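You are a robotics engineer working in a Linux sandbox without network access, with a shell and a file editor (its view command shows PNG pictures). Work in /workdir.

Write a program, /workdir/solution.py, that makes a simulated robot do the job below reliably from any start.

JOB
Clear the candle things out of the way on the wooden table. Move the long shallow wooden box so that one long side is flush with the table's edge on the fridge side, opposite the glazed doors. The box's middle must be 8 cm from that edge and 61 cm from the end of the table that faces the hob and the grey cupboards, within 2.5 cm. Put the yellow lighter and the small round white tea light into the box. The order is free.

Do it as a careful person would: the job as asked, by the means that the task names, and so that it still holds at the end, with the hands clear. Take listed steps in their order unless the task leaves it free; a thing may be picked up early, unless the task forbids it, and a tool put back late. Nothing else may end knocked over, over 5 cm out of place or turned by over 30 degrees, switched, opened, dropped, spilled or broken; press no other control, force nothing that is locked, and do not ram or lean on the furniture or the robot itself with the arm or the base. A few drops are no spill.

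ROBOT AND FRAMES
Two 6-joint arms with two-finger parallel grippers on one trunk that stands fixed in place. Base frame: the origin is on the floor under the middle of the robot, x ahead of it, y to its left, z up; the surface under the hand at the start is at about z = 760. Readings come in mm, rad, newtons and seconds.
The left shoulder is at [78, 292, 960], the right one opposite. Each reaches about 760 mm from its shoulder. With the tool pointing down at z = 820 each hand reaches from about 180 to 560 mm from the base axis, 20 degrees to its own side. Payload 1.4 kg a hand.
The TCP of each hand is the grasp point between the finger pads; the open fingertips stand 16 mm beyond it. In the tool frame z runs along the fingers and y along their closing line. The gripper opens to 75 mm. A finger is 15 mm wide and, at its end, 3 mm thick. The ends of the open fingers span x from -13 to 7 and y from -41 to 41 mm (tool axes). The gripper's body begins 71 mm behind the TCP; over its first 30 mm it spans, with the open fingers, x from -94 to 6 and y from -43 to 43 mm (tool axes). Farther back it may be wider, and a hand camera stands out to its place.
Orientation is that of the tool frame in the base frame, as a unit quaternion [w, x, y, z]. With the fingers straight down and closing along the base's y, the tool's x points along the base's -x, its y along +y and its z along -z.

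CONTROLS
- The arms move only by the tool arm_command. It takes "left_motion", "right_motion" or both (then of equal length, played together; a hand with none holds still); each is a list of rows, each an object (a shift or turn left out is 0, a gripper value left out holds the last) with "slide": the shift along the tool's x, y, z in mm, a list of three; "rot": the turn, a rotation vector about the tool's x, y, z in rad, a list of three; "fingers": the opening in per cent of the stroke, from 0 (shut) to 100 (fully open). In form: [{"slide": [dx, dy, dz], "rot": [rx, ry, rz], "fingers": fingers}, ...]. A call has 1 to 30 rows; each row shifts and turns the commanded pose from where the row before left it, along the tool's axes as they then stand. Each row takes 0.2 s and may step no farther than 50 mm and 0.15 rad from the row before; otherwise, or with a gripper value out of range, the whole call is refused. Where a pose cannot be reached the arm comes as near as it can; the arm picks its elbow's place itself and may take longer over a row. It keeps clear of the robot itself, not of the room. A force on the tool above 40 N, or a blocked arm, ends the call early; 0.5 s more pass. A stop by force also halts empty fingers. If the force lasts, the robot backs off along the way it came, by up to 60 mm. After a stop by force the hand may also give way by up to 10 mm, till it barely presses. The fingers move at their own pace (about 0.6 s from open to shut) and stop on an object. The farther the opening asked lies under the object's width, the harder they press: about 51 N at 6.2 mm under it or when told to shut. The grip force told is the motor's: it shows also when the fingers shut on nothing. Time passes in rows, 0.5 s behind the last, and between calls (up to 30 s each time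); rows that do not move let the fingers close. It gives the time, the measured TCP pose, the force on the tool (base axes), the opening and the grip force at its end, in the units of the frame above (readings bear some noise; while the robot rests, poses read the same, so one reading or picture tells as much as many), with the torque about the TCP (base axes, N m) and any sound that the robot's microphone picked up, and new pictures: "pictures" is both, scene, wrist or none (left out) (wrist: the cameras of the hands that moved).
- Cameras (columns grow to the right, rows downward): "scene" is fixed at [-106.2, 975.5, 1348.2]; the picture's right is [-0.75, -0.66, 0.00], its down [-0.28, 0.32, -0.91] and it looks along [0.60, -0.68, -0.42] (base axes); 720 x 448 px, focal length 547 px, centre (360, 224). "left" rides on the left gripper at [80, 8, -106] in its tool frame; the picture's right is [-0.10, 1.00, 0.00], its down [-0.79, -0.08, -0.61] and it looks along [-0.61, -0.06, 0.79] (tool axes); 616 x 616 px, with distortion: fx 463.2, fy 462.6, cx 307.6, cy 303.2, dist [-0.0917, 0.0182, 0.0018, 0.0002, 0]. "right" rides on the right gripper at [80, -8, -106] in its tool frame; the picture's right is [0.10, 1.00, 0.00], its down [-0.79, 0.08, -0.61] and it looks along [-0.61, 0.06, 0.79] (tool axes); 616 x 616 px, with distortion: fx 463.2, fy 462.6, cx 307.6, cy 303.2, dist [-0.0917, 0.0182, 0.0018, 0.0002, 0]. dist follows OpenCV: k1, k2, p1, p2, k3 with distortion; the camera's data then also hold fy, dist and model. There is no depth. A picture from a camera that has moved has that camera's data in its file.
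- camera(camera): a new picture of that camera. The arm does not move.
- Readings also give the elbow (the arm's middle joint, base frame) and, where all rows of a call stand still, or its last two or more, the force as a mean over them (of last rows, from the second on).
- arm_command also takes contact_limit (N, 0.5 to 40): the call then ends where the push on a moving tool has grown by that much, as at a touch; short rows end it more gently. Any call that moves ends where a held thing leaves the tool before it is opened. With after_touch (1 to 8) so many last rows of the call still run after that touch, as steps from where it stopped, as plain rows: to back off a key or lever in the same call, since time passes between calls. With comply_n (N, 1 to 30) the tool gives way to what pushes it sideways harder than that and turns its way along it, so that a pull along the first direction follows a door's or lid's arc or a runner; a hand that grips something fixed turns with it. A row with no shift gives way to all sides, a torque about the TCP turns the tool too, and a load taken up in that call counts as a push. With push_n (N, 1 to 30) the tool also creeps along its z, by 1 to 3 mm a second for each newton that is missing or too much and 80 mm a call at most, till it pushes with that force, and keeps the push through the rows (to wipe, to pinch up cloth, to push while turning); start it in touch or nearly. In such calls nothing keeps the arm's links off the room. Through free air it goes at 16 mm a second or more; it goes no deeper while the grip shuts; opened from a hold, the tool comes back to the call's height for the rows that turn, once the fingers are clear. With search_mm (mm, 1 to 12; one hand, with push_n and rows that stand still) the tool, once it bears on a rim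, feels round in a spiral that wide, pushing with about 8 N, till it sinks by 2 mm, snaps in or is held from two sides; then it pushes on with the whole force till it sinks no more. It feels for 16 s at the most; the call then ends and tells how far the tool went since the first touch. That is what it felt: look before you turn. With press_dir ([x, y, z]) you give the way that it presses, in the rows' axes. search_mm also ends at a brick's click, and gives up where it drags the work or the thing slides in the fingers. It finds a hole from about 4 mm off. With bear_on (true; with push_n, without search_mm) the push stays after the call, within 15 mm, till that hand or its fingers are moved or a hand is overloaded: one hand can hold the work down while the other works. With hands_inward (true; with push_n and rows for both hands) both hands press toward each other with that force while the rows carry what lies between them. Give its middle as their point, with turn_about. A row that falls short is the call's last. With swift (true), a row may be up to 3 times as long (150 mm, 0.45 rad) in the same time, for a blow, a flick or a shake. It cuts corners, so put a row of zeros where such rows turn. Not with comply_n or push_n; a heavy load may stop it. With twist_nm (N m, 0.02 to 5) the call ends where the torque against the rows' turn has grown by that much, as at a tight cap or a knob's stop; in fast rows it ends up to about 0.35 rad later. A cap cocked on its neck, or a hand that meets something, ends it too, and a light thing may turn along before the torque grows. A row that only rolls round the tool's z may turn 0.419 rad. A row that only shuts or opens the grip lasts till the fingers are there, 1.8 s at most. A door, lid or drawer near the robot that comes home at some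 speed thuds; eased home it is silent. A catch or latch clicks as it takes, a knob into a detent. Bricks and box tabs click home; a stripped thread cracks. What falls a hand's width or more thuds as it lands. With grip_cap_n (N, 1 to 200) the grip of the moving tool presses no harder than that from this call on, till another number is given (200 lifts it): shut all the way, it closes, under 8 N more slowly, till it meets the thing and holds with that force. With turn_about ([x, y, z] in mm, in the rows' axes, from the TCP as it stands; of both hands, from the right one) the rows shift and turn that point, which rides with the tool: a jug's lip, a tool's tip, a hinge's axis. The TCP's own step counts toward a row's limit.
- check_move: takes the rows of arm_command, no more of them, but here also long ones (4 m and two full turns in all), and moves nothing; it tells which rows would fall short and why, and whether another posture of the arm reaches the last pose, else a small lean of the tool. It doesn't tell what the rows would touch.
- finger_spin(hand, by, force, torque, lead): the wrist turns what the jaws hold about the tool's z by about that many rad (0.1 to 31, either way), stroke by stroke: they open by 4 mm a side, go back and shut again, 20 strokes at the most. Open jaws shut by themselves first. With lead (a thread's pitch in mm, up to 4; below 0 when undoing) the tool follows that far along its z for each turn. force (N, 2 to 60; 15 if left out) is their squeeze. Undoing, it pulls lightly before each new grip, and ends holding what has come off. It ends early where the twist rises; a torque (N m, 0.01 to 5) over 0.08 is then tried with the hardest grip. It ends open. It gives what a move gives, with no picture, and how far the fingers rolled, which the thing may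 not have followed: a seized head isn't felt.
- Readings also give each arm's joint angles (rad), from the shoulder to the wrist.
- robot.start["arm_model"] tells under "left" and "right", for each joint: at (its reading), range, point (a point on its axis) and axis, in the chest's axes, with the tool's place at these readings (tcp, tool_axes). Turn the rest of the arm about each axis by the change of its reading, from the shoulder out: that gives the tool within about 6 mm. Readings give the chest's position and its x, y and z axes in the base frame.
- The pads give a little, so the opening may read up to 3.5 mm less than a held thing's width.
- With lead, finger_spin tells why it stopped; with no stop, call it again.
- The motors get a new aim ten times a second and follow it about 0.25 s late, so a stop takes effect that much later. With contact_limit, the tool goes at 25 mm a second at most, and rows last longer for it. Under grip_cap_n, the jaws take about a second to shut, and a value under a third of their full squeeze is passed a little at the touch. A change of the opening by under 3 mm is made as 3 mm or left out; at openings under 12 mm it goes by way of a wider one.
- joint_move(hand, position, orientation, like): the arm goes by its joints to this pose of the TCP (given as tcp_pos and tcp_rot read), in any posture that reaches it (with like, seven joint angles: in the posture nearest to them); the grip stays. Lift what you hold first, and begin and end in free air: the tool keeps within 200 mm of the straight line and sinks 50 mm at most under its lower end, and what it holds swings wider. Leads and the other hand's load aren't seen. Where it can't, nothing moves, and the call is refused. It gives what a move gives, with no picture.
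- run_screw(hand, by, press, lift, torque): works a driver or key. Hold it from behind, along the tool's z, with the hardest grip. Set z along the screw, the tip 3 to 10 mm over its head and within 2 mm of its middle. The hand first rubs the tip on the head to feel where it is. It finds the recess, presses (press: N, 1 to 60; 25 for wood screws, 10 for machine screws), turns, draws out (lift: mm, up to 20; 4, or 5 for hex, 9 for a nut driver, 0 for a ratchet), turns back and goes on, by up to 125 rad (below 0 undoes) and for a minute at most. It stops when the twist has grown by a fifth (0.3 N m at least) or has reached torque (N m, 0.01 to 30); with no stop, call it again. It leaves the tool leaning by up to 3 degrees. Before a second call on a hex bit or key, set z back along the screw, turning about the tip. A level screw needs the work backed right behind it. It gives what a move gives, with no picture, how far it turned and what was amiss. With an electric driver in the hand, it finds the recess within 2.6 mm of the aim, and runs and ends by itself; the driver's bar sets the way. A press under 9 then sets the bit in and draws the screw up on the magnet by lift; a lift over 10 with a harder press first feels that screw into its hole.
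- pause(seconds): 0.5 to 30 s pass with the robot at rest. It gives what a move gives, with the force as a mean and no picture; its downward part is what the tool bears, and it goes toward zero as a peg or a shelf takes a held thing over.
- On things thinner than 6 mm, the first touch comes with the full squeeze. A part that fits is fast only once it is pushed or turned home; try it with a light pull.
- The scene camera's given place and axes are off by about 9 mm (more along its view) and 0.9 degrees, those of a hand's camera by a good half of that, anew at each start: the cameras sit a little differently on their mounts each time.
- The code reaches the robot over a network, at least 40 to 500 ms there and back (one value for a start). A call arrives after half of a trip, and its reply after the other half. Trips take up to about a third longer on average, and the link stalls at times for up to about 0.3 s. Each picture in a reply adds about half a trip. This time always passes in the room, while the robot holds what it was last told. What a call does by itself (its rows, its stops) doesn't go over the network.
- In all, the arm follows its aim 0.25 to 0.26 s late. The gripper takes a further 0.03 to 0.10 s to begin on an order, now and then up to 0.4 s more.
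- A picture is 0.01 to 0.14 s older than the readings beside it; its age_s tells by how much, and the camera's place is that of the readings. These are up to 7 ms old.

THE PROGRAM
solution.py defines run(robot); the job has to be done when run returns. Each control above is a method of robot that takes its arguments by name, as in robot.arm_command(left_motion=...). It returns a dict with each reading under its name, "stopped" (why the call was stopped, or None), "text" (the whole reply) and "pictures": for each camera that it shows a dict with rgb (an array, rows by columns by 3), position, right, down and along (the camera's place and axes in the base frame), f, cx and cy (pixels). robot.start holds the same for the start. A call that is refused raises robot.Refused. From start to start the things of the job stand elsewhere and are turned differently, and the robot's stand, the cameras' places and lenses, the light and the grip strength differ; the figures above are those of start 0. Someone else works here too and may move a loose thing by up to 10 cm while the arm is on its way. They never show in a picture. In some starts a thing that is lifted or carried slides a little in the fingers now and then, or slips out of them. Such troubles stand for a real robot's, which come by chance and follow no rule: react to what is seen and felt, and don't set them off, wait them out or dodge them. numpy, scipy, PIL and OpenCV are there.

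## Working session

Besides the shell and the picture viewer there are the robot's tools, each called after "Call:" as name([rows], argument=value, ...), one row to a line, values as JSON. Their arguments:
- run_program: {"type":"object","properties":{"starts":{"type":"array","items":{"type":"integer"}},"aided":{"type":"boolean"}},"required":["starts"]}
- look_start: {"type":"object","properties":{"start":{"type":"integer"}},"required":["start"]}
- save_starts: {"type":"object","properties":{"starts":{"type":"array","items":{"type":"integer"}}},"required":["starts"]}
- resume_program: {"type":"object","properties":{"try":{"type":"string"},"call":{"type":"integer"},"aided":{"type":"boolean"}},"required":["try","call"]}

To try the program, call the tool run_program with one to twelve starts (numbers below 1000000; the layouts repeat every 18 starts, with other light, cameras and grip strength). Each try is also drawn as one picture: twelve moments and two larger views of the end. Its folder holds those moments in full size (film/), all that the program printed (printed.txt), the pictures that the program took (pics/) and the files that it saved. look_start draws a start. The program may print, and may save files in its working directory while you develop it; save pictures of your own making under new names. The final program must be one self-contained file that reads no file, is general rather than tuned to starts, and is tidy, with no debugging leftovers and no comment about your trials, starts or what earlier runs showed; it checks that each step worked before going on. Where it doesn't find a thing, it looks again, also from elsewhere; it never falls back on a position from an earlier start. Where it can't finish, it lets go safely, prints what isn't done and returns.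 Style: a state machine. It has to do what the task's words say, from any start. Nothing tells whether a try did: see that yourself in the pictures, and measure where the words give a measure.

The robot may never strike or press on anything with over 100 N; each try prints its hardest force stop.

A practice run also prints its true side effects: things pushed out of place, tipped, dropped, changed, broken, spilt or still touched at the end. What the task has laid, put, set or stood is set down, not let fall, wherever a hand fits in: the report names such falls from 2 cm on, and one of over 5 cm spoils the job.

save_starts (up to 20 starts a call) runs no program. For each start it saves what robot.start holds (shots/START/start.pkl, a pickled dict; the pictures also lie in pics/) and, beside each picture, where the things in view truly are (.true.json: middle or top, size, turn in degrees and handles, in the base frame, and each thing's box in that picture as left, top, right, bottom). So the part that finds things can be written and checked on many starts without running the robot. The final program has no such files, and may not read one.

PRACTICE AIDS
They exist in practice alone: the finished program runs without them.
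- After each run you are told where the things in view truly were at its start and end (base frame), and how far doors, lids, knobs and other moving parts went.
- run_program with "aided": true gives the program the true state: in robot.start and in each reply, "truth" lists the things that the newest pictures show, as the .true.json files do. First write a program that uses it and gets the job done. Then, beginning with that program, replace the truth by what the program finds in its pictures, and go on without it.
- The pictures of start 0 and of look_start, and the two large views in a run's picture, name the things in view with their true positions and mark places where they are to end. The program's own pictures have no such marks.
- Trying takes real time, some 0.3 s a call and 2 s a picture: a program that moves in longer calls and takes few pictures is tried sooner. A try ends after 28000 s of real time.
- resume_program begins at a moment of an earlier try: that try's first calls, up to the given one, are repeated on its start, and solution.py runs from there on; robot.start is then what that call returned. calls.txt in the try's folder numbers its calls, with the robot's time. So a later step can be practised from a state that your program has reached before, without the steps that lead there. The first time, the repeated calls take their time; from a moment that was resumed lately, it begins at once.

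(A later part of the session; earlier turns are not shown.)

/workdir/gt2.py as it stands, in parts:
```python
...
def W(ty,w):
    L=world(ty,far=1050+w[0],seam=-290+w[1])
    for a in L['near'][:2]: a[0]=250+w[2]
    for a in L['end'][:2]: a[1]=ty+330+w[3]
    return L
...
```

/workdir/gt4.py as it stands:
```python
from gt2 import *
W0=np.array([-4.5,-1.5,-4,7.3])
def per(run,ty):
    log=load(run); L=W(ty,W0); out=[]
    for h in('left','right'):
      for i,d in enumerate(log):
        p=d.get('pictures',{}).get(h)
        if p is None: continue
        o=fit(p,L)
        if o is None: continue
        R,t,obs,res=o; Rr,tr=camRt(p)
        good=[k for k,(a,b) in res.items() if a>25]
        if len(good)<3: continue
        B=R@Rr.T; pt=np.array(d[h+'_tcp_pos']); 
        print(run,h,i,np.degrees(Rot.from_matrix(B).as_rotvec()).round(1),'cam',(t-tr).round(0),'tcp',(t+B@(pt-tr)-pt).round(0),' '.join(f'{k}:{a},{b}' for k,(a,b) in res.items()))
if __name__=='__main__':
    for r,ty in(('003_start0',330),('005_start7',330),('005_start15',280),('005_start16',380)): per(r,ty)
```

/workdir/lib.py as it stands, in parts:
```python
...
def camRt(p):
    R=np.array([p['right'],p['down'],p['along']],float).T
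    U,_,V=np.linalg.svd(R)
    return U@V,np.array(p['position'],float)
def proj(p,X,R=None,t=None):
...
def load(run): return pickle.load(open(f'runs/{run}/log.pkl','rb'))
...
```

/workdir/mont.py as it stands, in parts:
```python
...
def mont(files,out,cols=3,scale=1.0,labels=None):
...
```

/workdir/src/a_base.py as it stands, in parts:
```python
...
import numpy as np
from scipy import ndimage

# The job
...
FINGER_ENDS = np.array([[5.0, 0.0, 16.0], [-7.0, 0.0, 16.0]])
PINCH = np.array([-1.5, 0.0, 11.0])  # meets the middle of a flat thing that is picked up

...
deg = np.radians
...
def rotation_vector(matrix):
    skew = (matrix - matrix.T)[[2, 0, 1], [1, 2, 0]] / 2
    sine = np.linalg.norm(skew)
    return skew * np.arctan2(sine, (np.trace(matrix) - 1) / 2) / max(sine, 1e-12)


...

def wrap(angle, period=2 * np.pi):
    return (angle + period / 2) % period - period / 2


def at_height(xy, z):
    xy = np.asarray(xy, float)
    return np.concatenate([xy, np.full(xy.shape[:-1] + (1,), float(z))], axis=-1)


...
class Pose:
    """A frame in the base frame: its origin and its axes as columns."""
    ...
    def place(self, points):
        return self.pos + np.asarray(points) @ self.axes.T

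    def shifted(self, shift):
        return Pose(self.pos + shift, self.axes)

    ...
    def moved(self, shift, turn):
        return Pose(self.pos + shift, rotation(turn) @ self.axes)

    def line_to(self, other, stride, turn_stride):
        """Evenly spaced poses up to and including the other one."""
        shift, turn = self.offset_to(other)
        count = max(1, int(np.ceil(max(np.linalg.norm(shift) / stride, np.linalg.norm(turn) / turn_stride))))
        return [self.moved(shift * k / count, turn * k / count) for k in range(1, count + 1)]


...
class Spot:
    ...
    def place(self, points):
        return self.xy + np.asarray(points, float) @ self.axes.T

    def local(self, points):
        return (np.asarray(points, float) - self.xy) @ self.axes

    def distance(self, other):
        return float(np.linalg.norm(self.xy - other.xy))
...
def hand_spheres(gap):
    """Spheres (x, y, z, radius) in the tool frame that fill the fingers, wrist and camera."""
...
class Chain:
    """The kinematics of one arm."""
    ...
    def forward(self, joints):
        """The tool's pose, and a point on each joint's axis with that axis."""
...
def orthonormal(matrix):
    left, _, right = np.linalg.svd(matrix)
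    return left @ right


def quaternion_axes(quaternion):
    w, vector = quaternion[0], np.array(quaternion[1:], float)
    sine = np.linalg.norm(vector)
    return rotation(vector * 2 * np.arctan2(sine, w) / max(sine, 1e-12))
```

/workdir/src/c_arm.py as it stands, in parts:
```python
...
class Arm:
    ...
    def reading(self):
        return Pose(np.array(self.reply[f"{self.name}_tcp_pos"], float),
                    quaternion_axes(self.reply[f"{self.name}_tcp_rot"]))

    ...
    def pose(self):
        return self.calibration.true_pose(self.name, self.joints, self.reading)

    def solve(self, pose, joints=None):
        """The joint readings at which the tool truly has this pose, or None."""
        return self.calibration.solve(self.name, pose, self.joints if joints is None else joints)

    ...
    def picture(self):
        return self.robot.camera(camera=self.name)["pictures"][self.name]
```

View /workdir/pics/m.png

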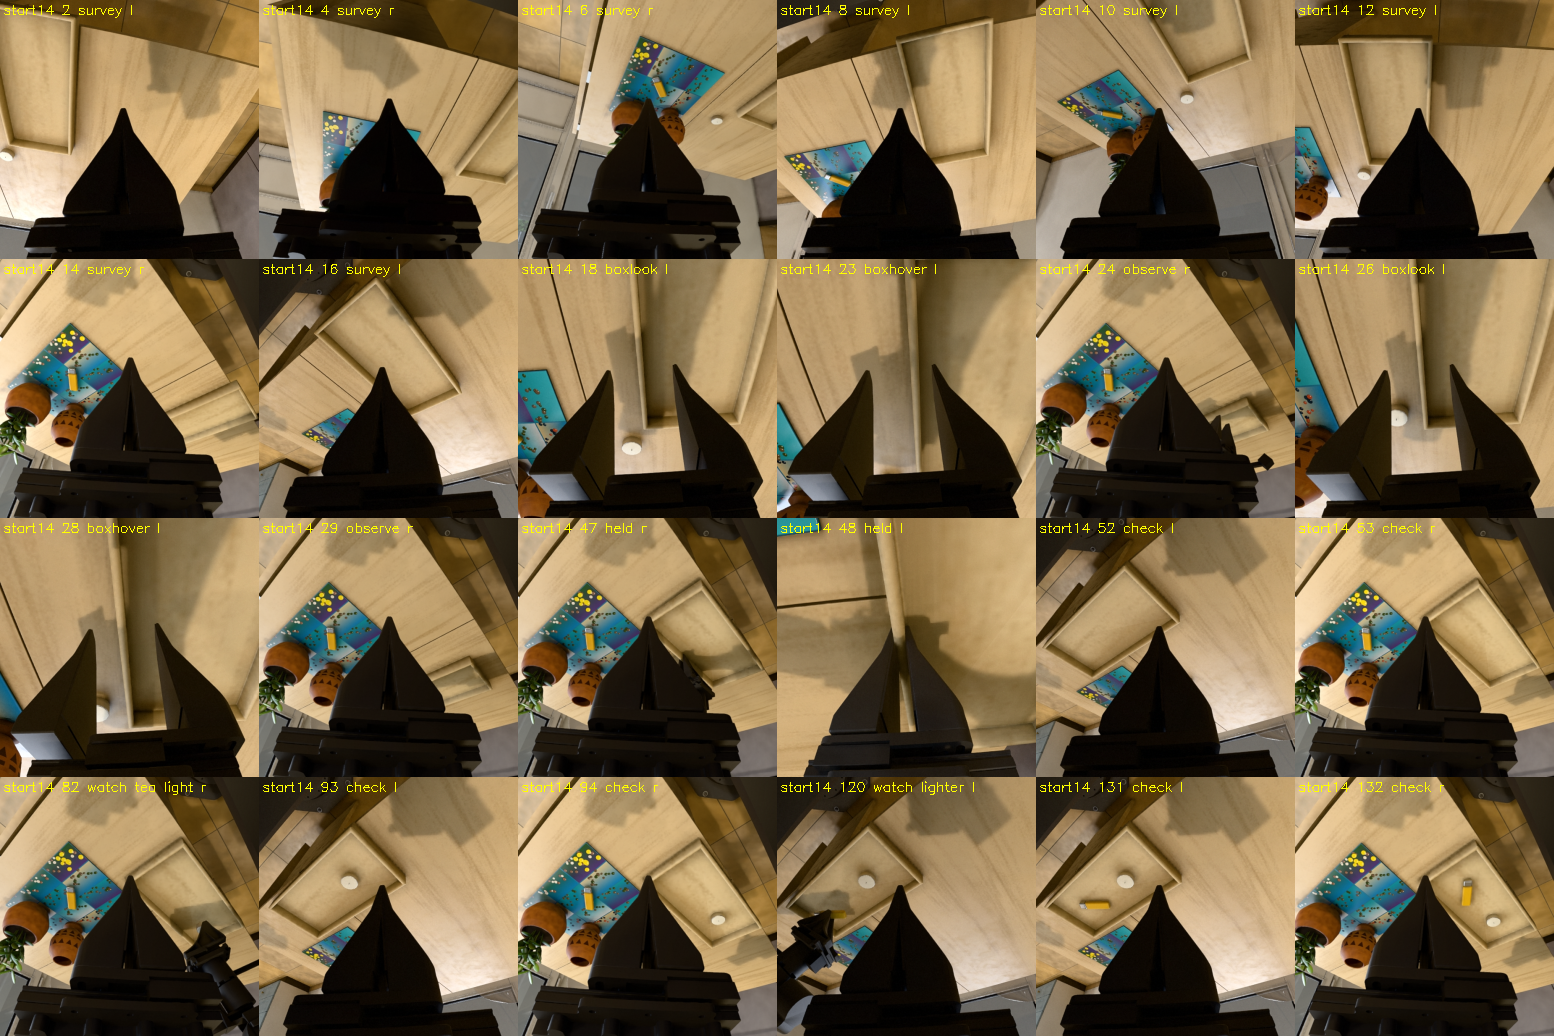

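```bash
cd /workdir && cat hull.py | head -40; cat > mkdata.py <<'E'
import sys,os,glob
from lib import *
os.makedirs('data',exist_ok=True)
for run in sys.argv[1:]:
    L=load(run); T={}; V=[]
    for k,r in enumerate(L):
        for t in r.get('truth',[]): T[t['name']]=t
        for n,p in r.get('pictures',{}).items():
            if n!='scene': V.append(dict(k=k,tag=r['tag'],arm=n,p=p,r={a:b for a,b in r.items() if a not in('pictures','text','args','truth')},T=dict(T),seen=[t['name'] for t in r.get('truth',[])]))
    for v in V:
        for n in T: v['T'].setdefault(n,next(w['T'][n] for w in V if n in w['T']))
    pickle.dump(dict(start={a:b for a,b in L[0].items() if a not in('truth',)},V=V,ty=T['drop-leaf table']['top'][1]),open(f'data/{run}.pkl','wb'))
E
python mkdata.py $(ls runs | grep -E '^(009|011)_') 010_start{6,7,8,9,11,13,15}; du -sh data; python - <<'E'
import cv2; print(cv2.createLineSegmentDetector())
import pickle; D=pickle.load(open('/workdir/data/009_start2.pkl','rb'))
for v in D['V'][:6]: print(v['tag'],v['arm'],{k:b for k,b in v['p'].items() if k!='rgb'},v['r'][v['arm']+'_tcp_pos'],v['r'][v['arm']+'_tcp_rot'])
E
```

```text
from lib import *; from kin import *; from mont import mont
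ims=[]
for s,h in((8,'right'),(6,'left'),(15,'left'),(13,'left'),(5,'left')):
    d=start(s); p=d['pictures']['scene']; R=quat2R(d[h+'_tcp_rot']); t=np.array(d[h+'_tcp_pos'])
    c=proj(p,t+R@[-20,0,-90]); sc=p['f']/np.linalg.norm(t-p['position']); k=1.5/sc; S=460
    M=np.array([[k,0,S/2-k*c[0]],[0,k,S/2-k*c[1]]])
    im=cv2.warpAffine((255*(p['rgb'][...,::-1]/255.)**.45).astype(np.uint8),M,(S,S),flags=cv2.INTER_CUBIC)
    def box(lo,hi,col):
        P=np.array([[x,y,z] for x in(lo[0],hi[0]) for y in(lo[1],hi[1]) for z in(lo[2],hi[2])]); uv=proj(p,t+P@R.T)@M[:,:2].T+M[:,2]
        for i in range(8):
            for b in(1,2,4):
                if not i&b: cv2.line(im,tuple(uv[i].astype(int)),tuple(uv[i|b].astype(int)),col,1)
    box([-94,-43,-101],[6,43,-71],(0,255,0)); box([-13,-41,0],[7,41,16],(0,0,255)); box([70,-2,-116],[90,18,-96],(255,0,0))
    ims.append(im)
mont(ims,'pics/m1.png',3,1)
724M	data
< cv2.LineSegmentDetector 0x7f65bcb5cbf0>
start right {'position': array([ 233.9, -121.6, 1089. ]), 'right': array([-0.1016,  0.9948,  0.0121]), 'down': array([0.7882, 0.073 , 0.6111]), 'along': array([ 0.607 ,  0.0715, -0.7914]), 'f': 463.2, 'cx': 307.6, 'cy': 303.2, 'fy': 462.6, 'dist': array([-0.0917,  0.0182,  0.0018,  0.0002,  0.    ]), 'model': 'radial', 'age_s': 0.044} [312.8, -112.0, 982.1] [0.0, -0.001, 1.0, 0.006]
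start left {'position': array([ 216.5,  164.7, 1086.6]), 'right': array([0.0972, 0.9952, 0.0045]), 'down': array([ 0.7837, -0.0792,  0.6161]), 'along': array([ 0.6135, -0.0564, -0.7877]), 'f': 463.2, 'cx': 307.6, 'cy': 303.2, 'fy': 462.6, 'dist': array([-0.0917,  0.0182,  0.0018,  0.0002,  0.    ]), 'model': 'radial', 'age_s': 0.02} [295.5, 157.6, 981.0] [0.003, 0.001, 1.0, 0.002]
survey left {'position': array([ 157.8,  425.6, 1125.2]), 'right': array([-0.1701,  0.9854,  0.0115]), 'down': array([0.7364, 0.1194, 0.666 ]), 'along': array([ 0.6549,  0.1218, -0.7459]), 'f': 463.2, 'cx': 307.6, 'cy': 303.2, 'fy': 462.6, 'dist': array([-0.0917,  0.0182,  0.0018,  0.0002,  0.    ]), 'model': 'radial', 'age_s': 0.039} [243.4, 441.3, 1024.9] [0.036, -0.131, 0.991, 0.009]
survey right {'position': array([ 147.2,  -74.9, 1110.3]), 'right': array([-0.1864,  0.9825, -0.0017]), 'down': array([0.7383, 0.1412, 0.6596]), 'along': array([ 0.6482,  0.1216, -0.7517]), 'f': 463.2, 'cx': 307.6, 'cy': 303.2, 'fy': 462.6, 'dist': array([-0.0917,  0.0182,  0.0018,  0.0002,  0.    ]), 'model': 'radial', 'age_s': 0.047} [232.1, -59.2, 1008.5] [0.031, -0.043, 0.999, 0.003]
survey right {'position': array([ 193.4, -234.7, 1153.9]), 'right': array([-0.3467,  0.9373, -0.0357]), 'down': array([0.4697, 0.2064, 0.8583]), 'along': array([ 0.8119,  0.2808, -0.5119]), 'f': 463.2, 'cx': 307.6, 'cy': 303.2, 'fy': 462.6, 'dist': array([-0.0917,  0.0182,  0.0018,  0.0002,  0.    ]), 'model': 'radial', 'age_s': 0.04} [300.2, -197.5, 1083.7] [0.187, -0.129, 0.974, 0.024]
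survey left {'position': array([ 146.3,  202.3, 1121.1]), 'right': array([2.647e-01, 9.643e-01, 2.000e-04]), 'down': array([ 0.7212, -0.1981,  0.6637]), 'along': array([ 0.6401, -0.1755, -0.748 ]), 'f': 463.2, 'cx': 307.6, 'cy': 303.2, 'fy': 462.6, 'dist': array([-0.0917,  0.0182,  0.0018,  0.0002,  0.    ]), 'model': 'radial', 'age_s': 0.041} [229.0, 179.5, 1020.6] [0.034, 0.086, 0.996, -0.006]
```

```bash
cd /workdir && cat > gt5.py <<'E'
import sys,glob
from gt4 import *
from multiprocessing import Pool
def one(f):
    D=pickle.load(open(f,'rb')); L=W(D['ty'],W0); out={}
    for i,v in enumerate(D['V']):
        if v['tag'] not in('survey','check','start'): continue
        o=fit(v['p'],L,rng=8)
        if o is None: continue
        R,t,obs,res=o
        out[i]=(R,t,res)
    return f,out
if __name__=='__main__':
    with Pool(2) as p: G=dict(p.map(one,sorted(glob.glob('data/0*.pkl'))))
    pickle.dump(G,open('data/gt.pk','wb'))
E
time python gt5.py; python - <<'E'
import os; os.chdir('/workdir')
from lib import *
np.set_printoptions(precision=1,suppress=True,linewidth=200)
G=pickle.load(open('data/gt.pk','rb'))
for f in list(G)[:3]:
    D=pickle.load(open(f,'rb'))
    for h in('left','right'):
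      for i,(R,t,res) in G[f].items():
        v=D['V'][i]
        if v['arm']!=h: continue
        Rr,tr=camRt(v['p']); B=R@Rr.T; pt=np.array(v['r'][h+'_tcp_pos'])
        print(f[5:-4],h[0],i,np.degrees(Rot.from_matrix(B).as_rotvec()).round(1),'tcp',(t+B@(pt-tr)-pt).round(0),' '.join(f'{k}:{a}' for k,(a,b) in res.items() if a>25))
E
```

```text
009_start2 l 1 [-0.2  0.  -5.4] tcp [ 3. 10.  4.] near:29 seam:113 mat2:62
009_start2 l 2 [-1.  -1.1 -5.7] tcp [ 1. 12.  2.] near:103 end:155 seam:65
009_start2 l 5 [ 0.2 -0.3 -5.3] tcp [2. 8. 3.] near:73 far:75 seam:40 mat0:56 mat3:40
009_start2 l 6 [ 1.4 -1.3 -5.3] tcp [3. 5. 5.] far:124 seam:185 mat0:56 mat2:59 mat3:49
009_start2 l 7 [-0.1 -0.8 -5.6] tcp [1. 3. 2.] near:79 end:109 far:53 seam:79 mat2:75
009_start2 l 9 [-0.5 -1.1 -5.2] tcp [5. 2. 3.] near:48 far:104 seam:112
009_start2 l 15 [-0.5 -0.9 -5.6] tcp [6. 2. 4.] near:97 far:106 seam:84
009_start2 l 19 [-0.6 -0.8 -5.5] tcp [6. 3. 7.] near:94 far:106 seam:85
009_start2 l 29 [-0.6 -0.9 -5.5] tcp [6. 2. 3.] near:97 far:96 seam:83
009_start2 l 40 [-0.5 -1.  -5.4] tcp [6. 1. 3.] near:95 far:104 seam:83
009_start2 r 0 [-4.9 -1.3  3.2] tcp [ 3. -2.  2.] near:26 far:39 seam:89 mat0:48 mat2:47
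009_start2 r 3 [-4.5 -2.5  3.1] tcp [ 8. -5. -2.] near:86 end:39 seam:58 mat0:42 mat3:66
009_start2 r 4 [-4.9 -0.3  1.8] tcp [ 2. -2. -1.] end:58 far:120 seam:102 mat0:56 mat2:53 mat3:74
009_start2 r 8 [-4.6 -0.3  2.8] tcp [ 3. -4.  3.] near:91 end:40 far:61 seam:70 mat0:36 mat3:74
009_start2 r 16 [-4.7 -0.3  3. ] tcp [ 3. -4.  4.] near:132 end:40 far:60 seam:26 mat0:37 mat3:75
009_start2 r 30 [-4.6 -0.3  3. ] tcp [ 3. -4.  4.] near:136 end:40 far:61 mat0:36 mat3:75
009_start2 r 41 [-4.7 -0.3  3.2] tcp [ 3. -3.  3.] near:137 end:38 far:60 mat0:38 mat3:75
009_start3 l 1 [ 1.7 -0.9 -3. ] tcp [-10.  17. -39.] near:85 end:38 far:45
009_start3 l 2 [ 0.9  2.3 -3.3] tcp [-6.  7.  3.] near:95 end:77 far:41
009_start3 l 5 [ 3.3 -1.4 -2.8] tcp [-0.  3.  5.] near:110 far:74 seam:59 mat0:50 mat2:30 mat3:47
009_start3 l 6 [ 3.8 -0.4 -1.9] tcp [-5.  4.  6.] far:106 seam:100 mat0:55 mat2:69 mat3:49
009_start3 l 7 [ 2.6  1.  -3.1] tcp [-5.  4.  6.] near:122 end:175 far:57 seam:81 mat2:51
009_start3 l 9 [ 3.4 -0.4 -2.6] tcp [-2.  5.  7.] near:97 far:80 seam:67 mat0:56
009_start3 l 18 [ 3.3 -0.4 -3.1] tcp [-2.  5.  7.] near:95 far:82 seam:32 mat0:56
009_start3 l 29 [ 3.3 -0.4 -3. ] tcp [-2.  6.  7.] near:94 far:82 seam:31 mat0:56
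009_start3 l 40 [ 3.3 -0.4 -2.9] tcp [-2.  6.  7.] near:96 far:81 seam:30 mat0:56
009_start3 r 0 [-0.  -0.2  3.1] tcp [-6.  2. -0.] near:52 far:35 seam:171 mat0:45 mat2:60
009_start3 r 3 [0.4 2.  3.3] tcp [-0. -4. 12.] near:125 end:64 seam:35 mat0:56 mat3:55
009_start3 r 4 [-1.2 -0.6  3. ] tcp [-8.  5. -3.] end:84 far:142 seam:103 mat0:56 mat2:55 mat3:74
009_start3 r 8 [-0.3 -0.5  3.3] tcp [-8.  2. -1.] near:178 end:84 far:66 seam:81 mat0:46 mat2:32 mat3:67
009_start3 r 19 [-0.4 -0.5  3.1] tcp [-8.  2.  1.] near:178 end:82 far:65 seam:35 mat0:46 mat2:31 mat3:67
009_start3 r 30 [-0.4 -0.5  3.2] tcp [-8.  2.  1.] near:181 end:73 far:66 seam:32 mat0:46 mat2:30 mat3:64
009_start3 r 41 [-0.4 -0.5  3.2] tcp [-8.  2.  1.] near:187 end:69 far:67 seam:32 mat0:46 mat2:30 mat3:63
009_start4 l 1 [-0.5  3.  -1.7] tcp [-6. -4. -4.] seam:78
009_start4 l 2 [-2.9  0.2 -1.2] tcp [ 4.  3. -3.] near:110 end:112 far:31 seam:44
009_start4 l 5 [-0.3  2.1 -0.9] tcp [ 1.  5. -4.] near:125 far:74 seam:48 mat0:56 mat3:55
009_start4 l 6 [-0.4  1.7 -1.5] tcp [ 1. -0. -4.] far:109 seam:184 mat0:56 mat2:43 mat3:47
009_start4 l 7 [-2.   1.  -1.2] tcp [ 1. -2. -4.] near:118 end:115 far:49 seam:114 mat2:75
009_start4 l 9 [-1.4  1.4 -0.8] tcp [ 2. -2. -3.] near:90 far:83 seam:83 mat0:52
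009_start4 l 18 [-2.   2.7 -2.5] tcp [ 7. 21. 14.] near:56 far:86 seam:51 mat0:50
009_start4 l 29 [-2.   2.8 -2.4] tcp [ 7. 21. 15.] near:56 far:85 seam:49 mat0:44
009_start4 l 40 [-2.2  3.3 -2.7] tcp [ 7. 30. 24.] near:54 far:86 seam:48 mat0:48
009_start4 r 0 [-3.3  0.4  0.6] tcp [ -1. -14.  -3.] near:103 far:29 seam:152 mat0:43 mat2:63
009_start4 r 3 [-3.3  0.4  0.4] tcp [  1. -15.  -5.] near:112 seam:56 mat0:43 mat3:69
009_start4 r 4 [-2.   2.   0.3] tcp [-2. -9. -7.] end:56 far:118 seam:107 mat0:56 mat2:52 mat3:74
009_start4 r 8 [-2.1  2.   0.5] tcp [ -0. -12.  -1.] near:140 end:40 far:73 seam:70 mat0:41 mat3:75
009_start4 r 19 [-2.1  2.   1.2] tcp [ -1. -15.   1.] near:111 end:39 far:73 mat0:41 mat3:75
009_start4 r 30 [-2.1  2.1  0.5] tcp [ -1. -11.  -1.] near:68 end:39 far:72 seam:29 mat0:42 mat3:75
009_start4 r 41 [-2.1  2.1  0.7] tcp [ -1. -10.  -1.] near:73 end:38 far:69 seam:30 mat0:42 mat3:75
real	0m39.236s
user	1m9.021s
sys	0m7.860s
```

```bash
cd /workdir && cat > t_mask.py <<'E'
from lib import *; from mont import mont
exec(open('src/a_base.py').read())
ims=[];lab=[]
for f in ('009_start2','010_start7','010_start15'):
    D=pickle.load(open(f'data/{f}.pkl','rb'))
    for tag,arm in(('start','left'),('survey','right'),('boxlook','left'),('hover lighter','right')):
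        v=next(v for v in D['V'] if v['tag']==tag and v['arm']==arm); r=v['r']
        tool=Pose(np.array(r[arm+'_tcp_pos']),quaternion_axes(r[arm+'_tcp_rot'])); S=hand_spheres(r[arm+'_finger_gap'])
        R,t=camRt(v['p']); c=(tool.place(S[:,:3])-t)@R
        im=(255*(v['p']['rgb'][...,::-1]/255.)**.6).astype(np.uint8).copy()
        for (x,y,z),rad,uv in zip(c,S[:,3],proj(v['p'],tool.place(S[:,:3]))):
            if z>30: cv2.circle(im,tuple(uv.astype(int)),int(463*rad/z),(0,255,0),1)
        g=r[arm+'_finger_gap']/2
        for s in(-1,1): cv2.circle(im,tuple(proj(v['p'],tool.place([5,s*(g+1.5),16])).astype(int)),2,(0,0,255),-1)
        ims.append(im);lab.append(f+tag)
mont(ims,'pics/m.png',4,.6,lab)
E
python t_mask.py
```

```text
(no output)
```

View /workdir/pics/m.png

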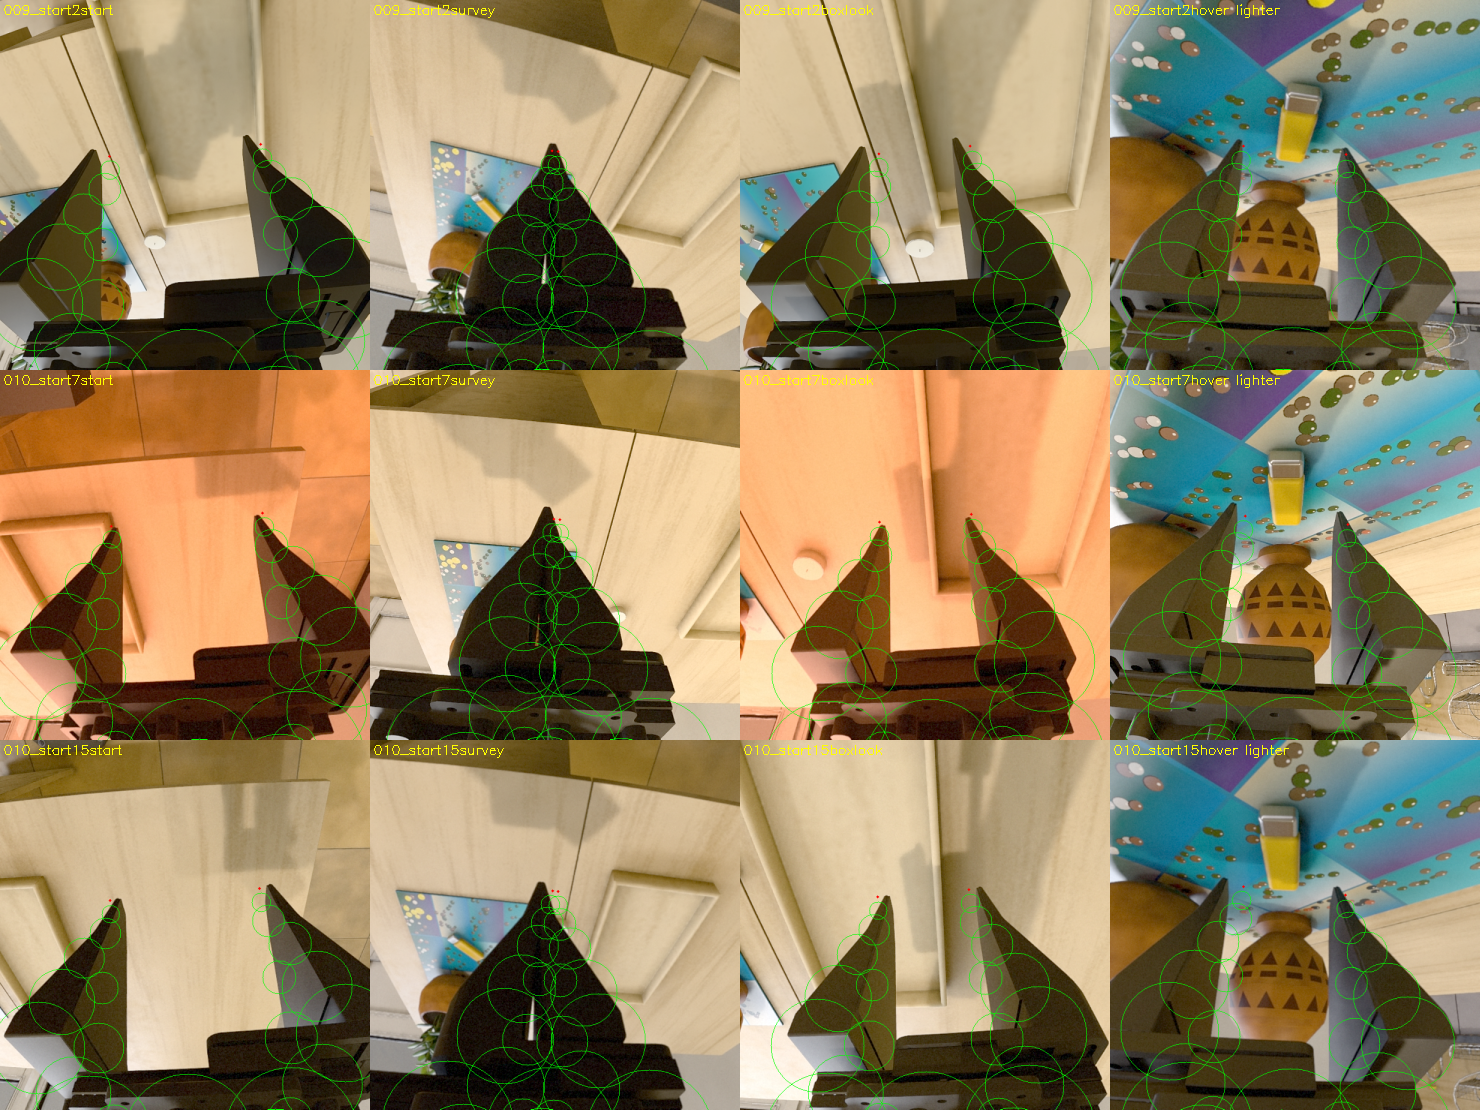

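```bash
cd /workdir && python - <<'E'
s=open('src/a_base.py').read()
s=s.replace('''    def shifted(self, shift):''','''    def local(self, points):
        return (np.asarray(points) - self.pos) @ self.axes

    def shifted(self, shift):''',1)
s=s.replace('''    def line_to(''','''    def turned(self, turn):
        return self.moved(0.0, turn)

    def line_to(''',1)
open('src/a_base.py','w').write(s)
E
cat > src/b_view.py <<'E'


# ---------------------------------------------------------------------------- pictures

class View:
    """A picture from a hand's camera. Colours are logarithms, relative to the table's wood."""

    def __init__(self, picture, calibration, joints, reading, gap):
        self.calibration, self.joints, self.reading, self.gap = calibration, joints, reading, gap
        self.rgb = np.ascontiguousarray(picture["rgb"])
        self.focal = np.array([picture["f"], picture.get("fy", picture["f"])], float)
        self.centre = np.array([picture["cx"], picture["cy"]], float)
        self.distortion = np.array(picture.get("dist", np.zeros(5)), float)
        axes = orthonormal(np.array([picture["right"], picture["down"], picture["along"]], float).T)
        self.mount = Pose(reading.local(picture["position"]), reading.axes.T @ axes)
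        self.trim = np.zeros(3)  # this picture's own correction of the tool's orientation
        self.update()
        logs = np.log(cv2.GaussianBlur(self.rgb.astype(np.float32), (0, 0), 0.8) + 6)
        self.tone = logs - np.median(logs[self.clear > 0], axis=0)

    def update(self):
        """Take over the present calibration."""
        self.tool = self.calibration.true_pose(self.joints, self.reading).turned(self.trim)
        self.camera = Pose(self.tool.place(self.mount.pos + self.calibration.camera_shift),
                           self.tool.axes @ self.mount.axes)
        self.clear = np.ones(self.rgb.shape[:2], np.float32)
        self.clear[int(0.76 * len(self.clear)):] = 0  # the gripper's body
        for side in (-1, 1):
            outline = (FINGER_OUTLINE + [0, self.gap / 2, 0]) * [1, side, 1]
            cv2.fillConvexPoly(self.clear, cv2.convexHull(np.int32(self.project(self.tool.place(outline)))), 0)
        self.clear = cv2.erode(self.clear, np.ones((13, 13)))

    def project(self, points):
        local = self.camera.local(points)
        depth = np.maximum(local[..., 2], 1.0)
        x, y = np.clip(local[..., 0] / depth, -1.5, 1.5), np.clip(local[..., 1] / depth, -1.5, 1.5)
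        k1, k2, p1, p2, k3 = self.distortion
        r2 = x * x + y * y
        gain = 1 + r2 * (k1 + r2 * (k2 + r2 * k3)) + 2 * (p1 * y + p2 * x)
        return np.stack([x * gain + p2 * r2, y * gain + p1 * r2], axis=-1) * self.focal + self.centre

    def rays(self, pixels):
        """Unit directions through the pixels, in the base frame."""
        flat = ((np.asarray(pixels, float) - self.centre) / self.focal).reshape(-1, 1, 2)
        rays = at_height(cv2.undistortPoints(flat, np.eye(3), self.distortion)[:, 0], 1.0) @ self.camera.axes.T
        return rays / np.linalg.norm(rays, axis=1, keepdims=True)

    def sample(self, xy, z):
        """The colours at a grid of points on a level plane, and which of them are in sight."""
        pixels = np.float32(self.project(at_height(xy, z)))
        tone = cv2.remap(self.tone, pixels, None, cv2.INTER_LINEAR, borderMode=cv2.BORDER_REPLICATE)
        return tone, cv2.remap(self.clear, pixels, None, cv2.INTER_LINEAR) > 0.99

    def segments(self):
        """Straight edges: the normals of their planes of sight, their middle rays and lengths in pixels."""
        grey = np.uint8(np.clip(190 + 90 * self.tone[..., 1:].mean(axis=2), 0, 255))
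        found = cv2.createLineSegmentDetector(cv2.LSD_REFINE_STD, 0.7).detect(grey)[0]
        ends = np.empty((0, 2, 2)) if found is None else found.reshape(-1, 2, 2)
        lengths = np.linalg.norm(ends[:, 1] - ends[:, 0], axis=1)
        column, row = np.clip(np.int32(ends.mean(axis=1)), 0, len(grey) - 1).T
        keep = (lengths > 25) & (self.clear[row, column] > 0)
        if not keep.any():
            return np.empty((0, 3)), np.empty((0, 3)), np.empty(0)
        first, last = self.rays(ends[keep, 0]), self.rays(ends[keep, 1])
        return unit(np.cross(first, last)), unit(first + last), lengths[keep]


def skewness(normals, middles, turns):
    """For each turn of a camera, the angle by which each edge misses the nearer of the table's directions."""
    directions = Rotation.from_rotvec(np.reshape(turns, (-1, 3))).as_matrix()[:, :2]
    foreshortening = np.sqrt(np.maximum(1 - (directions @ middles.T) ** 2, 0.02))
    misses = (directions @ normals.T) / foreshortening
    return np.where(np.abs(misses[:, 0]) < np.abs(misses[:, 1]), misses[:, 0], misses[:, 1])


class Calibration:
    """How one hand and its camera truly stand against their readings.

    The readings place the TCP well but turn the tool by some degrees, as offsets of the joints do.
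    The table's edges and the other lines along them show by how much.
    """

    def __init__(self, chain):
        self.chain = chain
        self.offsets = np.zeros(len(chain.used))
        self.camera_shift = np.zeros(3)

    def error(self, joints, offsets):
        """The turn from the tool's orientation as read to the true one."""
        return rotation_vector(self.chain.forward(joints + offsets)[0].axes @ self.chain.forward(joints)[0].axes.T)

    def true_pose(self, joints, reading):
        return reading.turned(self.error(joints, self.offsets))

    def solve(self, pose, joints):
        """The joint readings at which the tool truly has this pose, or None."""
        for _ in range(2):
            joints = self.chain.solve(pose.turned(-self.error(joints, self.offsets)), joints)
            if joints is None:
                break
        return joints

    def fit_camera(self, views):
        """Shift the camera so that the shut fingers' tip lies where the pictures show it."""
        view = views[0]
        tip = view.tool.place(SHUT_TIP)
        column, row = np.int32(view.project(tip))
        brightest = np.max([each.tone[row - 45:row + 60, column - 60:column + 60].mean(axis=2) for each in views], axis=0)
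        finger = np.median(brightest[-5:, 50:70])
        parts, _ = ndimage.label(brightest < np.log((np.exp(finger) + np.exp(np.median(brightest[:15]))) / 2))
        rows, columns = np.nonzero(parts == max(parts[-1, 50:70].max(), 1))
        if len(rows) and rows.min() > 0:
            seen = np.array([columns[rows < rows.min() + 6].mean() + column - 60, rows.min() + row - 45])
            sight = np.linalg.norm(tip - view.camera.pos) * view.rays(seen)[0]
            self.camera_shift = self.camera_shift + (tip - view.camera.pos - sight) @ view.tool.axes
        for each in views:
            each.update()

    def fit_offsets(self, views):
        """Find the joint offsets that set the edges in the pictures square."""
        self.offsets = np.zeros_like(self.offsets)
        for view in views:
            view.trim = np.zeros(3)
            view.update()
        edges = [view.segments() for view in views]
        steps = deg(np.arange(-9, 9.1, 1.0))
        trials = np.array(list(itertools.product(steps, repeat=3)))
        votes = 0.0
        for view, (normals, middles, lengths) in zip(views, edges):
            misses = skewness(normals, middles, trials @ self.chain.forward(view.joints)[2][3:])
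            votes = votes + np.exp(-(misses / deg(1.5)) ** 2) @ lengths
        offsets = np.r_[0.0, 0.0, 0.0, trials[np.argmax(votes)]]

        def misfit(values, width):
            offsets, trims = values[:6], values[6:].reshape(-1, 3)
            parts = [offsets / OFFSET_SPREAD, trims.ravel() / TRIM_SPREAD]
            for view, trim, (normals, middles, lengths) in zip(views, trims, edges):
                misses = skewness(normals, middles, self.error(view.joints, offsets) + trim)[0]
                parts.append(edge_misfit(misses, lengths, width))
            return np.concatenate(parts)

        values = np.r_[offsets, np.zeros(3 * len(views))]
        for width in (4.0, 2.0, 1.0):
            values = optimize.least_squares(misfit, values, args=(width,), x_scale=0.01, max_nfev=12).x
        self.offsets = values[:6]
        for view, trim in zip(views, values[6:].reshape(-1, 3)):
            view.trim = trim
            view.update()


OFFSET_SPREAD = deg(np.array([0.7, 1.0, 1.0, 4.0, 4.0, 4.0]))
TRIM_SPREAD = deg(0.35)


def edge_misfit(misses, lengths, width):
    """Residuals that level off for edges which are plainly not along the table."""
    spread = width * np.hypot(0.4 / lengths, deg(0.12))
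    return 2 * misses / np.hypot(misses, 2 * spread) * np.sqrt(lengths / 100)
E
python - <<'E'
s=open('/workdir/src/a_base.py').read()
s=s.replace("from scipy import ndimage\n","from scipy import ndimage, optimize\nfrom scipy.spatial.transform import Rotation\n")
s=s.replace("PINCH = np","SHUT_TIP = np.array([7.0, 0.0, 16.0])  # the point of the shut fingers that their camera sees uppermost\nFINGER_OUTLINE = np.array([[7, 0, 16], [7, 3, 16], [-13, 0, 16], [-94, 0, -62], [7, 0, -60], [7, 30, -58]], float)\nPINCH = np")
s=s.replace("def wrap(","def unit(vectors):\n    return vectors / np.linalg.norm(vectors, axis=-1, keepdims=True)\n\n\ndef wrap(")
open('/workdir/src/a_base.py','w').write(s)
E
cat > vlib.py <<'E'
from lib import *; from mont import mont
import glob,time,sys,os
for _f in('a_base','b_view','b_find'):
    if os.path.exists(f'src/{_f}.py'): exec(open(f'src/{_f}.py').read())
np.set_printoptions(precision=1,suppress=True,linewidth=200)
FILES=sorted(glob.glob('data/0*.pkl'))
def getrun(f,cache=True):
    D=pickle.load(open(f,'rb')); s=D['start']
    chest=Pose(np.array(s["chest position"],float),np.array(s["chest axes"],float).T)
    D['cal']={n:Calibration(Chain(s['arm_model'][n],chest)) for n in('left','right')}
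    cf=f[:-4]+'.cal'
    if cache and os.path.exists(cf):
        C=pickle.load(open(cf,'rb'))
        for n in D['cal']: D['cal'][n].offsets,D['cal'][n].camera_shift=C[n]
        D['trims']=C['trims']
    return D
def mk(D,v):
    n=v['arm']; r=v['r']; c=D['cal'][n]
    w=View(v['p'],c,np.array(r[n+'_joint angles'])[c.chain.used],Pose(np.array(r[n+'_tcp_pos']),quaternion_axes(r[n+'_tcp_rot'])),r[n+'_finger_gap'])
    w.v=v
    if v['k'] in D.get('trims',{}): w.trim=D['trims'][v['k']]; w.update()
    return w
def survey(D,n): return [v for v in D['V'] if v['arm']==n and v['tag']=='survey' and v['k']<=16]
E
cat > t_cal.py <<'E'
from vlib import *
G=pickle.load(open('data/gt.pk','rb'))
from multiprocessing import Pool
def one(f):
    D=getrun(f,False); C={'trims':{}}; out=[]
    for n,c in D['cal'].items():
        W=[mk(D,v) for v in survey(D,n)]; t=time.time(); c.fit_camera(W); c.fit_offsets(W); t=time.time()-t
        C[n]=(c.offsets,c.camera_shift); e=[]
        for w in W:
            C['trims'][w.v['k']]=w.trim; i=[k for k,v in enumerate(D['V']) if v is w.v][0]
            if i in G[f]: e.append(np.degrees(np.linalg.norm(rotation_vector(w.camera.axes@G[f][i][0].T))))
        out.append(f"{f[5:-4]:12s} {n[0]} {c.camera_shift} {np.degrees(c.offsets)} trim {np.degrees([np.linalg.norm(w.trim) for w in W])} vsGT {np.array(e)} {t:.1f}s")
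    pickle.dump(C,open(f[:-4]+'.cal','wb')); return '\n'.join(out),C
if __name__=='__main__':
    with Pool(2) as p: R=p.map(one,FILES)
    for o,C in R: print(o)
    for n in('left','right'): S=np.array([C[n][1] for o,C in R]); print(n,S.mean(0),S.std(0))
E
OMP_NUM_THREADS=1 python t_cal.py
```

```text
009_start2   l [-3.7  7.3 -1.4] [-0.2 -0.  -0.  -0.4 -0.8 -5.7] trim [0.5 0.5 0.3 0.1 0.3] vsGT [0.6 0.4 0.  0.2 0.2] 0.7s
009_start2   r [-1.7  1.8 -1.1] [ 0.4  0.1  0.1  1.4  3.6 -2.9] trim [0.5 0.2 0.2] vsGT [0.6 0.4 0.6] 0.3s
009_start3   l [ 0.4 -0.7  0.2] [ 0.1  0.   0.   0.6  3.  -2.9] trim [0.3 0.3 0.1 0.2 0.3] vsGT [1.1 0.4 0.1 0.3 0.1] 0.6s
009_start3   r [3.7 4.3 2.1] [ 0.2 -0.  -0.  -0.   0.1 -3. ] trim [0.3 0.2 0.2] vsGT [2.3 0.4 0.1] 0.2s
009_start4   l [0.  3.4 0.3] [-0.   0.1  0.1  1.4 -1.3 -1. ] trim [0.3 0.2 0.3 0.2 0.3] vsGT [1.3 0.1 0.2 0.6 0.1] 0.6s
009_start4   r [ 1.9 -3.4  1.4] [ 0.4  0.2  0.2  2.5  1.  -0.2] trim [0.4 0.4 0.1] vsGT [0.6 0.4 0.2] 0.3s
009_start5   l [1.4 3.2 1.1] [-0.2 -0.  -0.  -0.2  0.6  2. ] trim [0.4 0.4 0.3 0.2 0.1] vsGT [0.4 0.3 0.  0.7 0.3] 0.6s
009_start5   r [-4.8  1.9 -2.9] [ 0.2 -0.2 -0.2 -3.5  0.1 -0.6] trim [0.5 0.2 0.3] vsGT [0.1 0.3 0.3] 0.2s
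010_start11  l [ 3.1 -2.5  1.7] [ 0.2 -0.  -0.  -0.8 -1.  -0.3] trim [0.2 0.3 0.4 0.3 0.1] vsGT [5.8 0.2 0.4 0.5 0.4] 0.6s
010_start11  r [ 3.  -1.6  1.9] [ 0.  -0.1 -0.1 -1.4  0.1 -0.3] trim [0.1 0.3 0.3] vsGT [0.4 0.4 0.2] 0.2s
010_start13  l [-0.5  2.4 -0.1] [-0.3  0.1  0.1  2.2 -1.2  2. ] trim [0.4 0.3 0.3 0.2 0.1] vsGT [1.3 0.3 0.  0.5 0.4] 0.6s
010_start13  r [ 4.7 -0.   2.9] [ 0.1  0.1  0.1  1.   0.3 -2.1] trim [0.3 0.3 0.4] vsGT [0.4 0.4 0.4] 0.2s
010_start15  l [ 0.7 -5.   0.2] [-0.3  0.2  0.2  3.1 -1.9  1.4] trim [0.3 0.2 0.4 0.2 0.4] vsGT [0.4 0.3 0.3 0.5 0.1] 0.5s
010_start15  r [-2.1  7.9 -1.4] [ 0.5 -0.1 -0.1 -1.   3.2  4.2] trim [0.6 0.3 0.4] vsGT [2.8 0.3 0.4] 0.2s
010_start6   l [-1.4 -0.4 -0.9] [-0.3  0.3  0.3  4.5 -1.1 -1. ] trim [0.4 0.2 0.3 0.2 0.2] vsGT [0.6 0.3 0.1 0.4 0.4] 0.5s
010_start6   r [0.2 0.7 0.1] [0.3 0.1 0.1 1.1 0.2 1.8] trim [0.4 0.3 0.1] vsGT [0.6 0.4 0.1] 0.3s
010_start7   l [2.  0.9 1.3] [-0.2 -0.1 -0.1 -0.9 -0.   1.3] trim [0.2 0.2 0.3 0.2 0.1] vsGT [0.2 0.3 0.1 0.2 3.6] 0.5s
010_start7   r [-3.6  5.8 -2.3] [-0.2  0.1  0.1  1.2 -0.6  4.2] trim [0.4 0.2 0.4] vsGT [0.1 0.5 0.3] 0.3s
010_start8   l [-1.4 -0.2 -0.8] [-0.2  0.   0.   0.4 -0.7  1.2] trim [0.2 0.1 0.2 0.2 0.2] vsGT [1.3 0.3 0.1 0.7 0.1] 0.6s
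010_start8   r [3.2 3.5 1.8] [ 0.1 -0.1 -0.1 -1.7 -1.2 -0.5] trim [0.2 0.3 0.2] vsGT [0.6 0.5 0.2] 0.2s
010_start9   l [ 1.7 -0.9  1. ] [-0.1  0.   0.   0.4 -0.4 -0.4] trim [0.2 0.3 0.6 0.2 0.4] vsGT [0.4 0.6 0.9 0.2 0.5] 0.6s
010_start9   r [-2.1 -2.9 -1. ] [ 0.1  0.1  0.1  1.9  1.7 -0.8] trim [0.4 0.3 0.3] vsGT [0.4 0.5 0.2] 0.2s
011_start10  l [2.1 0.4 1.3] [-0.3  0.1  0.1  1.6 -0.9 -1.8] trim [0.3 0.3 0.3 0.2 0.4] vsGT [0.7 0.3 0.1 0.4 0.2] 0.5s
011_start10  r [-0.1 -2.3  0.1] [ 0.1 -0.1 -0.1 -1.6  2.3  0.2] trim [0.4 0.4 0.4] vsGT [0.4 0.4 0.2] 0.2s
011_start12  l [ 3.1 -2.3  1.8] [-0.3  0.   0.   0.8  0.3 -2.3] trim [0.2 0.3 0.2 0.2 0.2] vsGT [0.9 0.6 0.2 0.5 0.3] 0.6s
011_start12  r [-3.2  2.5 -2. ] [0.3 0.1 0.1 1.3 2.6 1.3] trim [0.4 0.4 0.2] vsGT [0.7 0.5 0.3] 0.3s
011_start14  l [1.6 5.2 1.4] [-0.3  0.2  0.2  3.2  0.3  2. ] trim [0.1 0.2 0.2 0.1 0.3] vsGT [0.8 0.2 0.1 0.6 0.3] 0.6s
011_start14  r [-4.   0.8 -2.4] [ 0.3  0.1  0.1  1.7  2.1 -2.7] trim [0.3 0.4 0.3] vsGT [0.7 0.5 0.5] 0.2s
011_start16  l [-2.1  3.6 -0.9] [-0.4  0.   0.   0.   1.7  0.4] trim [0.1 0.4 0.2 0.2 0.4] vsGT [0.9 0.3 0.1 0.2 0.2] 0.6s
011_start16  r [-0.6 -1.8 -0.2] [ 0.4  0.1  0.1  2.   2.3 -4.9] trim [0.3 0.4 0.3] vsGT [0.4 0.4 0.2] 0.3s
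011_start17  l [3.  4.3 2.1] [-0.6 -0.1 -0.1 -0.9 -1.5 -2.5] trim [0.3 0.4 0.6 0.1 0.2] vsGT [0.5 0.2 0.7 0.4 0.2] 0.8s
011_start17  r [-2.7  0.8 -1.6] [ 0.3  0.2  0.2  3.   2.9 -1.8] trim [0.3 0.4 0.2] vsGT [0.5 0.4 0.3] 0.2s
left [0.6 1.2 0.5] [2.  3.1 1.1]
right [-0.5  1.1 -0.3] [2.9 3.1 1.8]
```

```bash
cd /workdir && cat >> vlib.py <<'E'
def over(w,z,x0,x1,y0,y1,res,ch=None,gain=110):
    xy=np.stack(np.meshgrid(np.arange(x1,x0,-res),np.arange(y1,y0,-res),indexing='ij'),-1)
    t,ok=w.sample(xy,z)
    if ch is not None: t=np.repeat((t@np.array(ch,np.float32))[...,None],3,-1)
    im=np.uint8(np.clip(170+gain*t[...,::-1],0,255)); im[~ok]=(60,0,60); return np.ascontiguousarray(im)
E
python - <<'E'
import os; os.chdir('/workdir')
exec(open('vlib.py').read())
ims=[];lab=[]
for f in FILES:
    D=getrun(f); w=mk(D,survey(D,'left')[0]); ims.append(over(w,760,170,800,200,830,1.7)); lab.append(f[5:-4])
mont(ims,'pics/m.png',4,1,lab)
E
```

```text
(no output)
```

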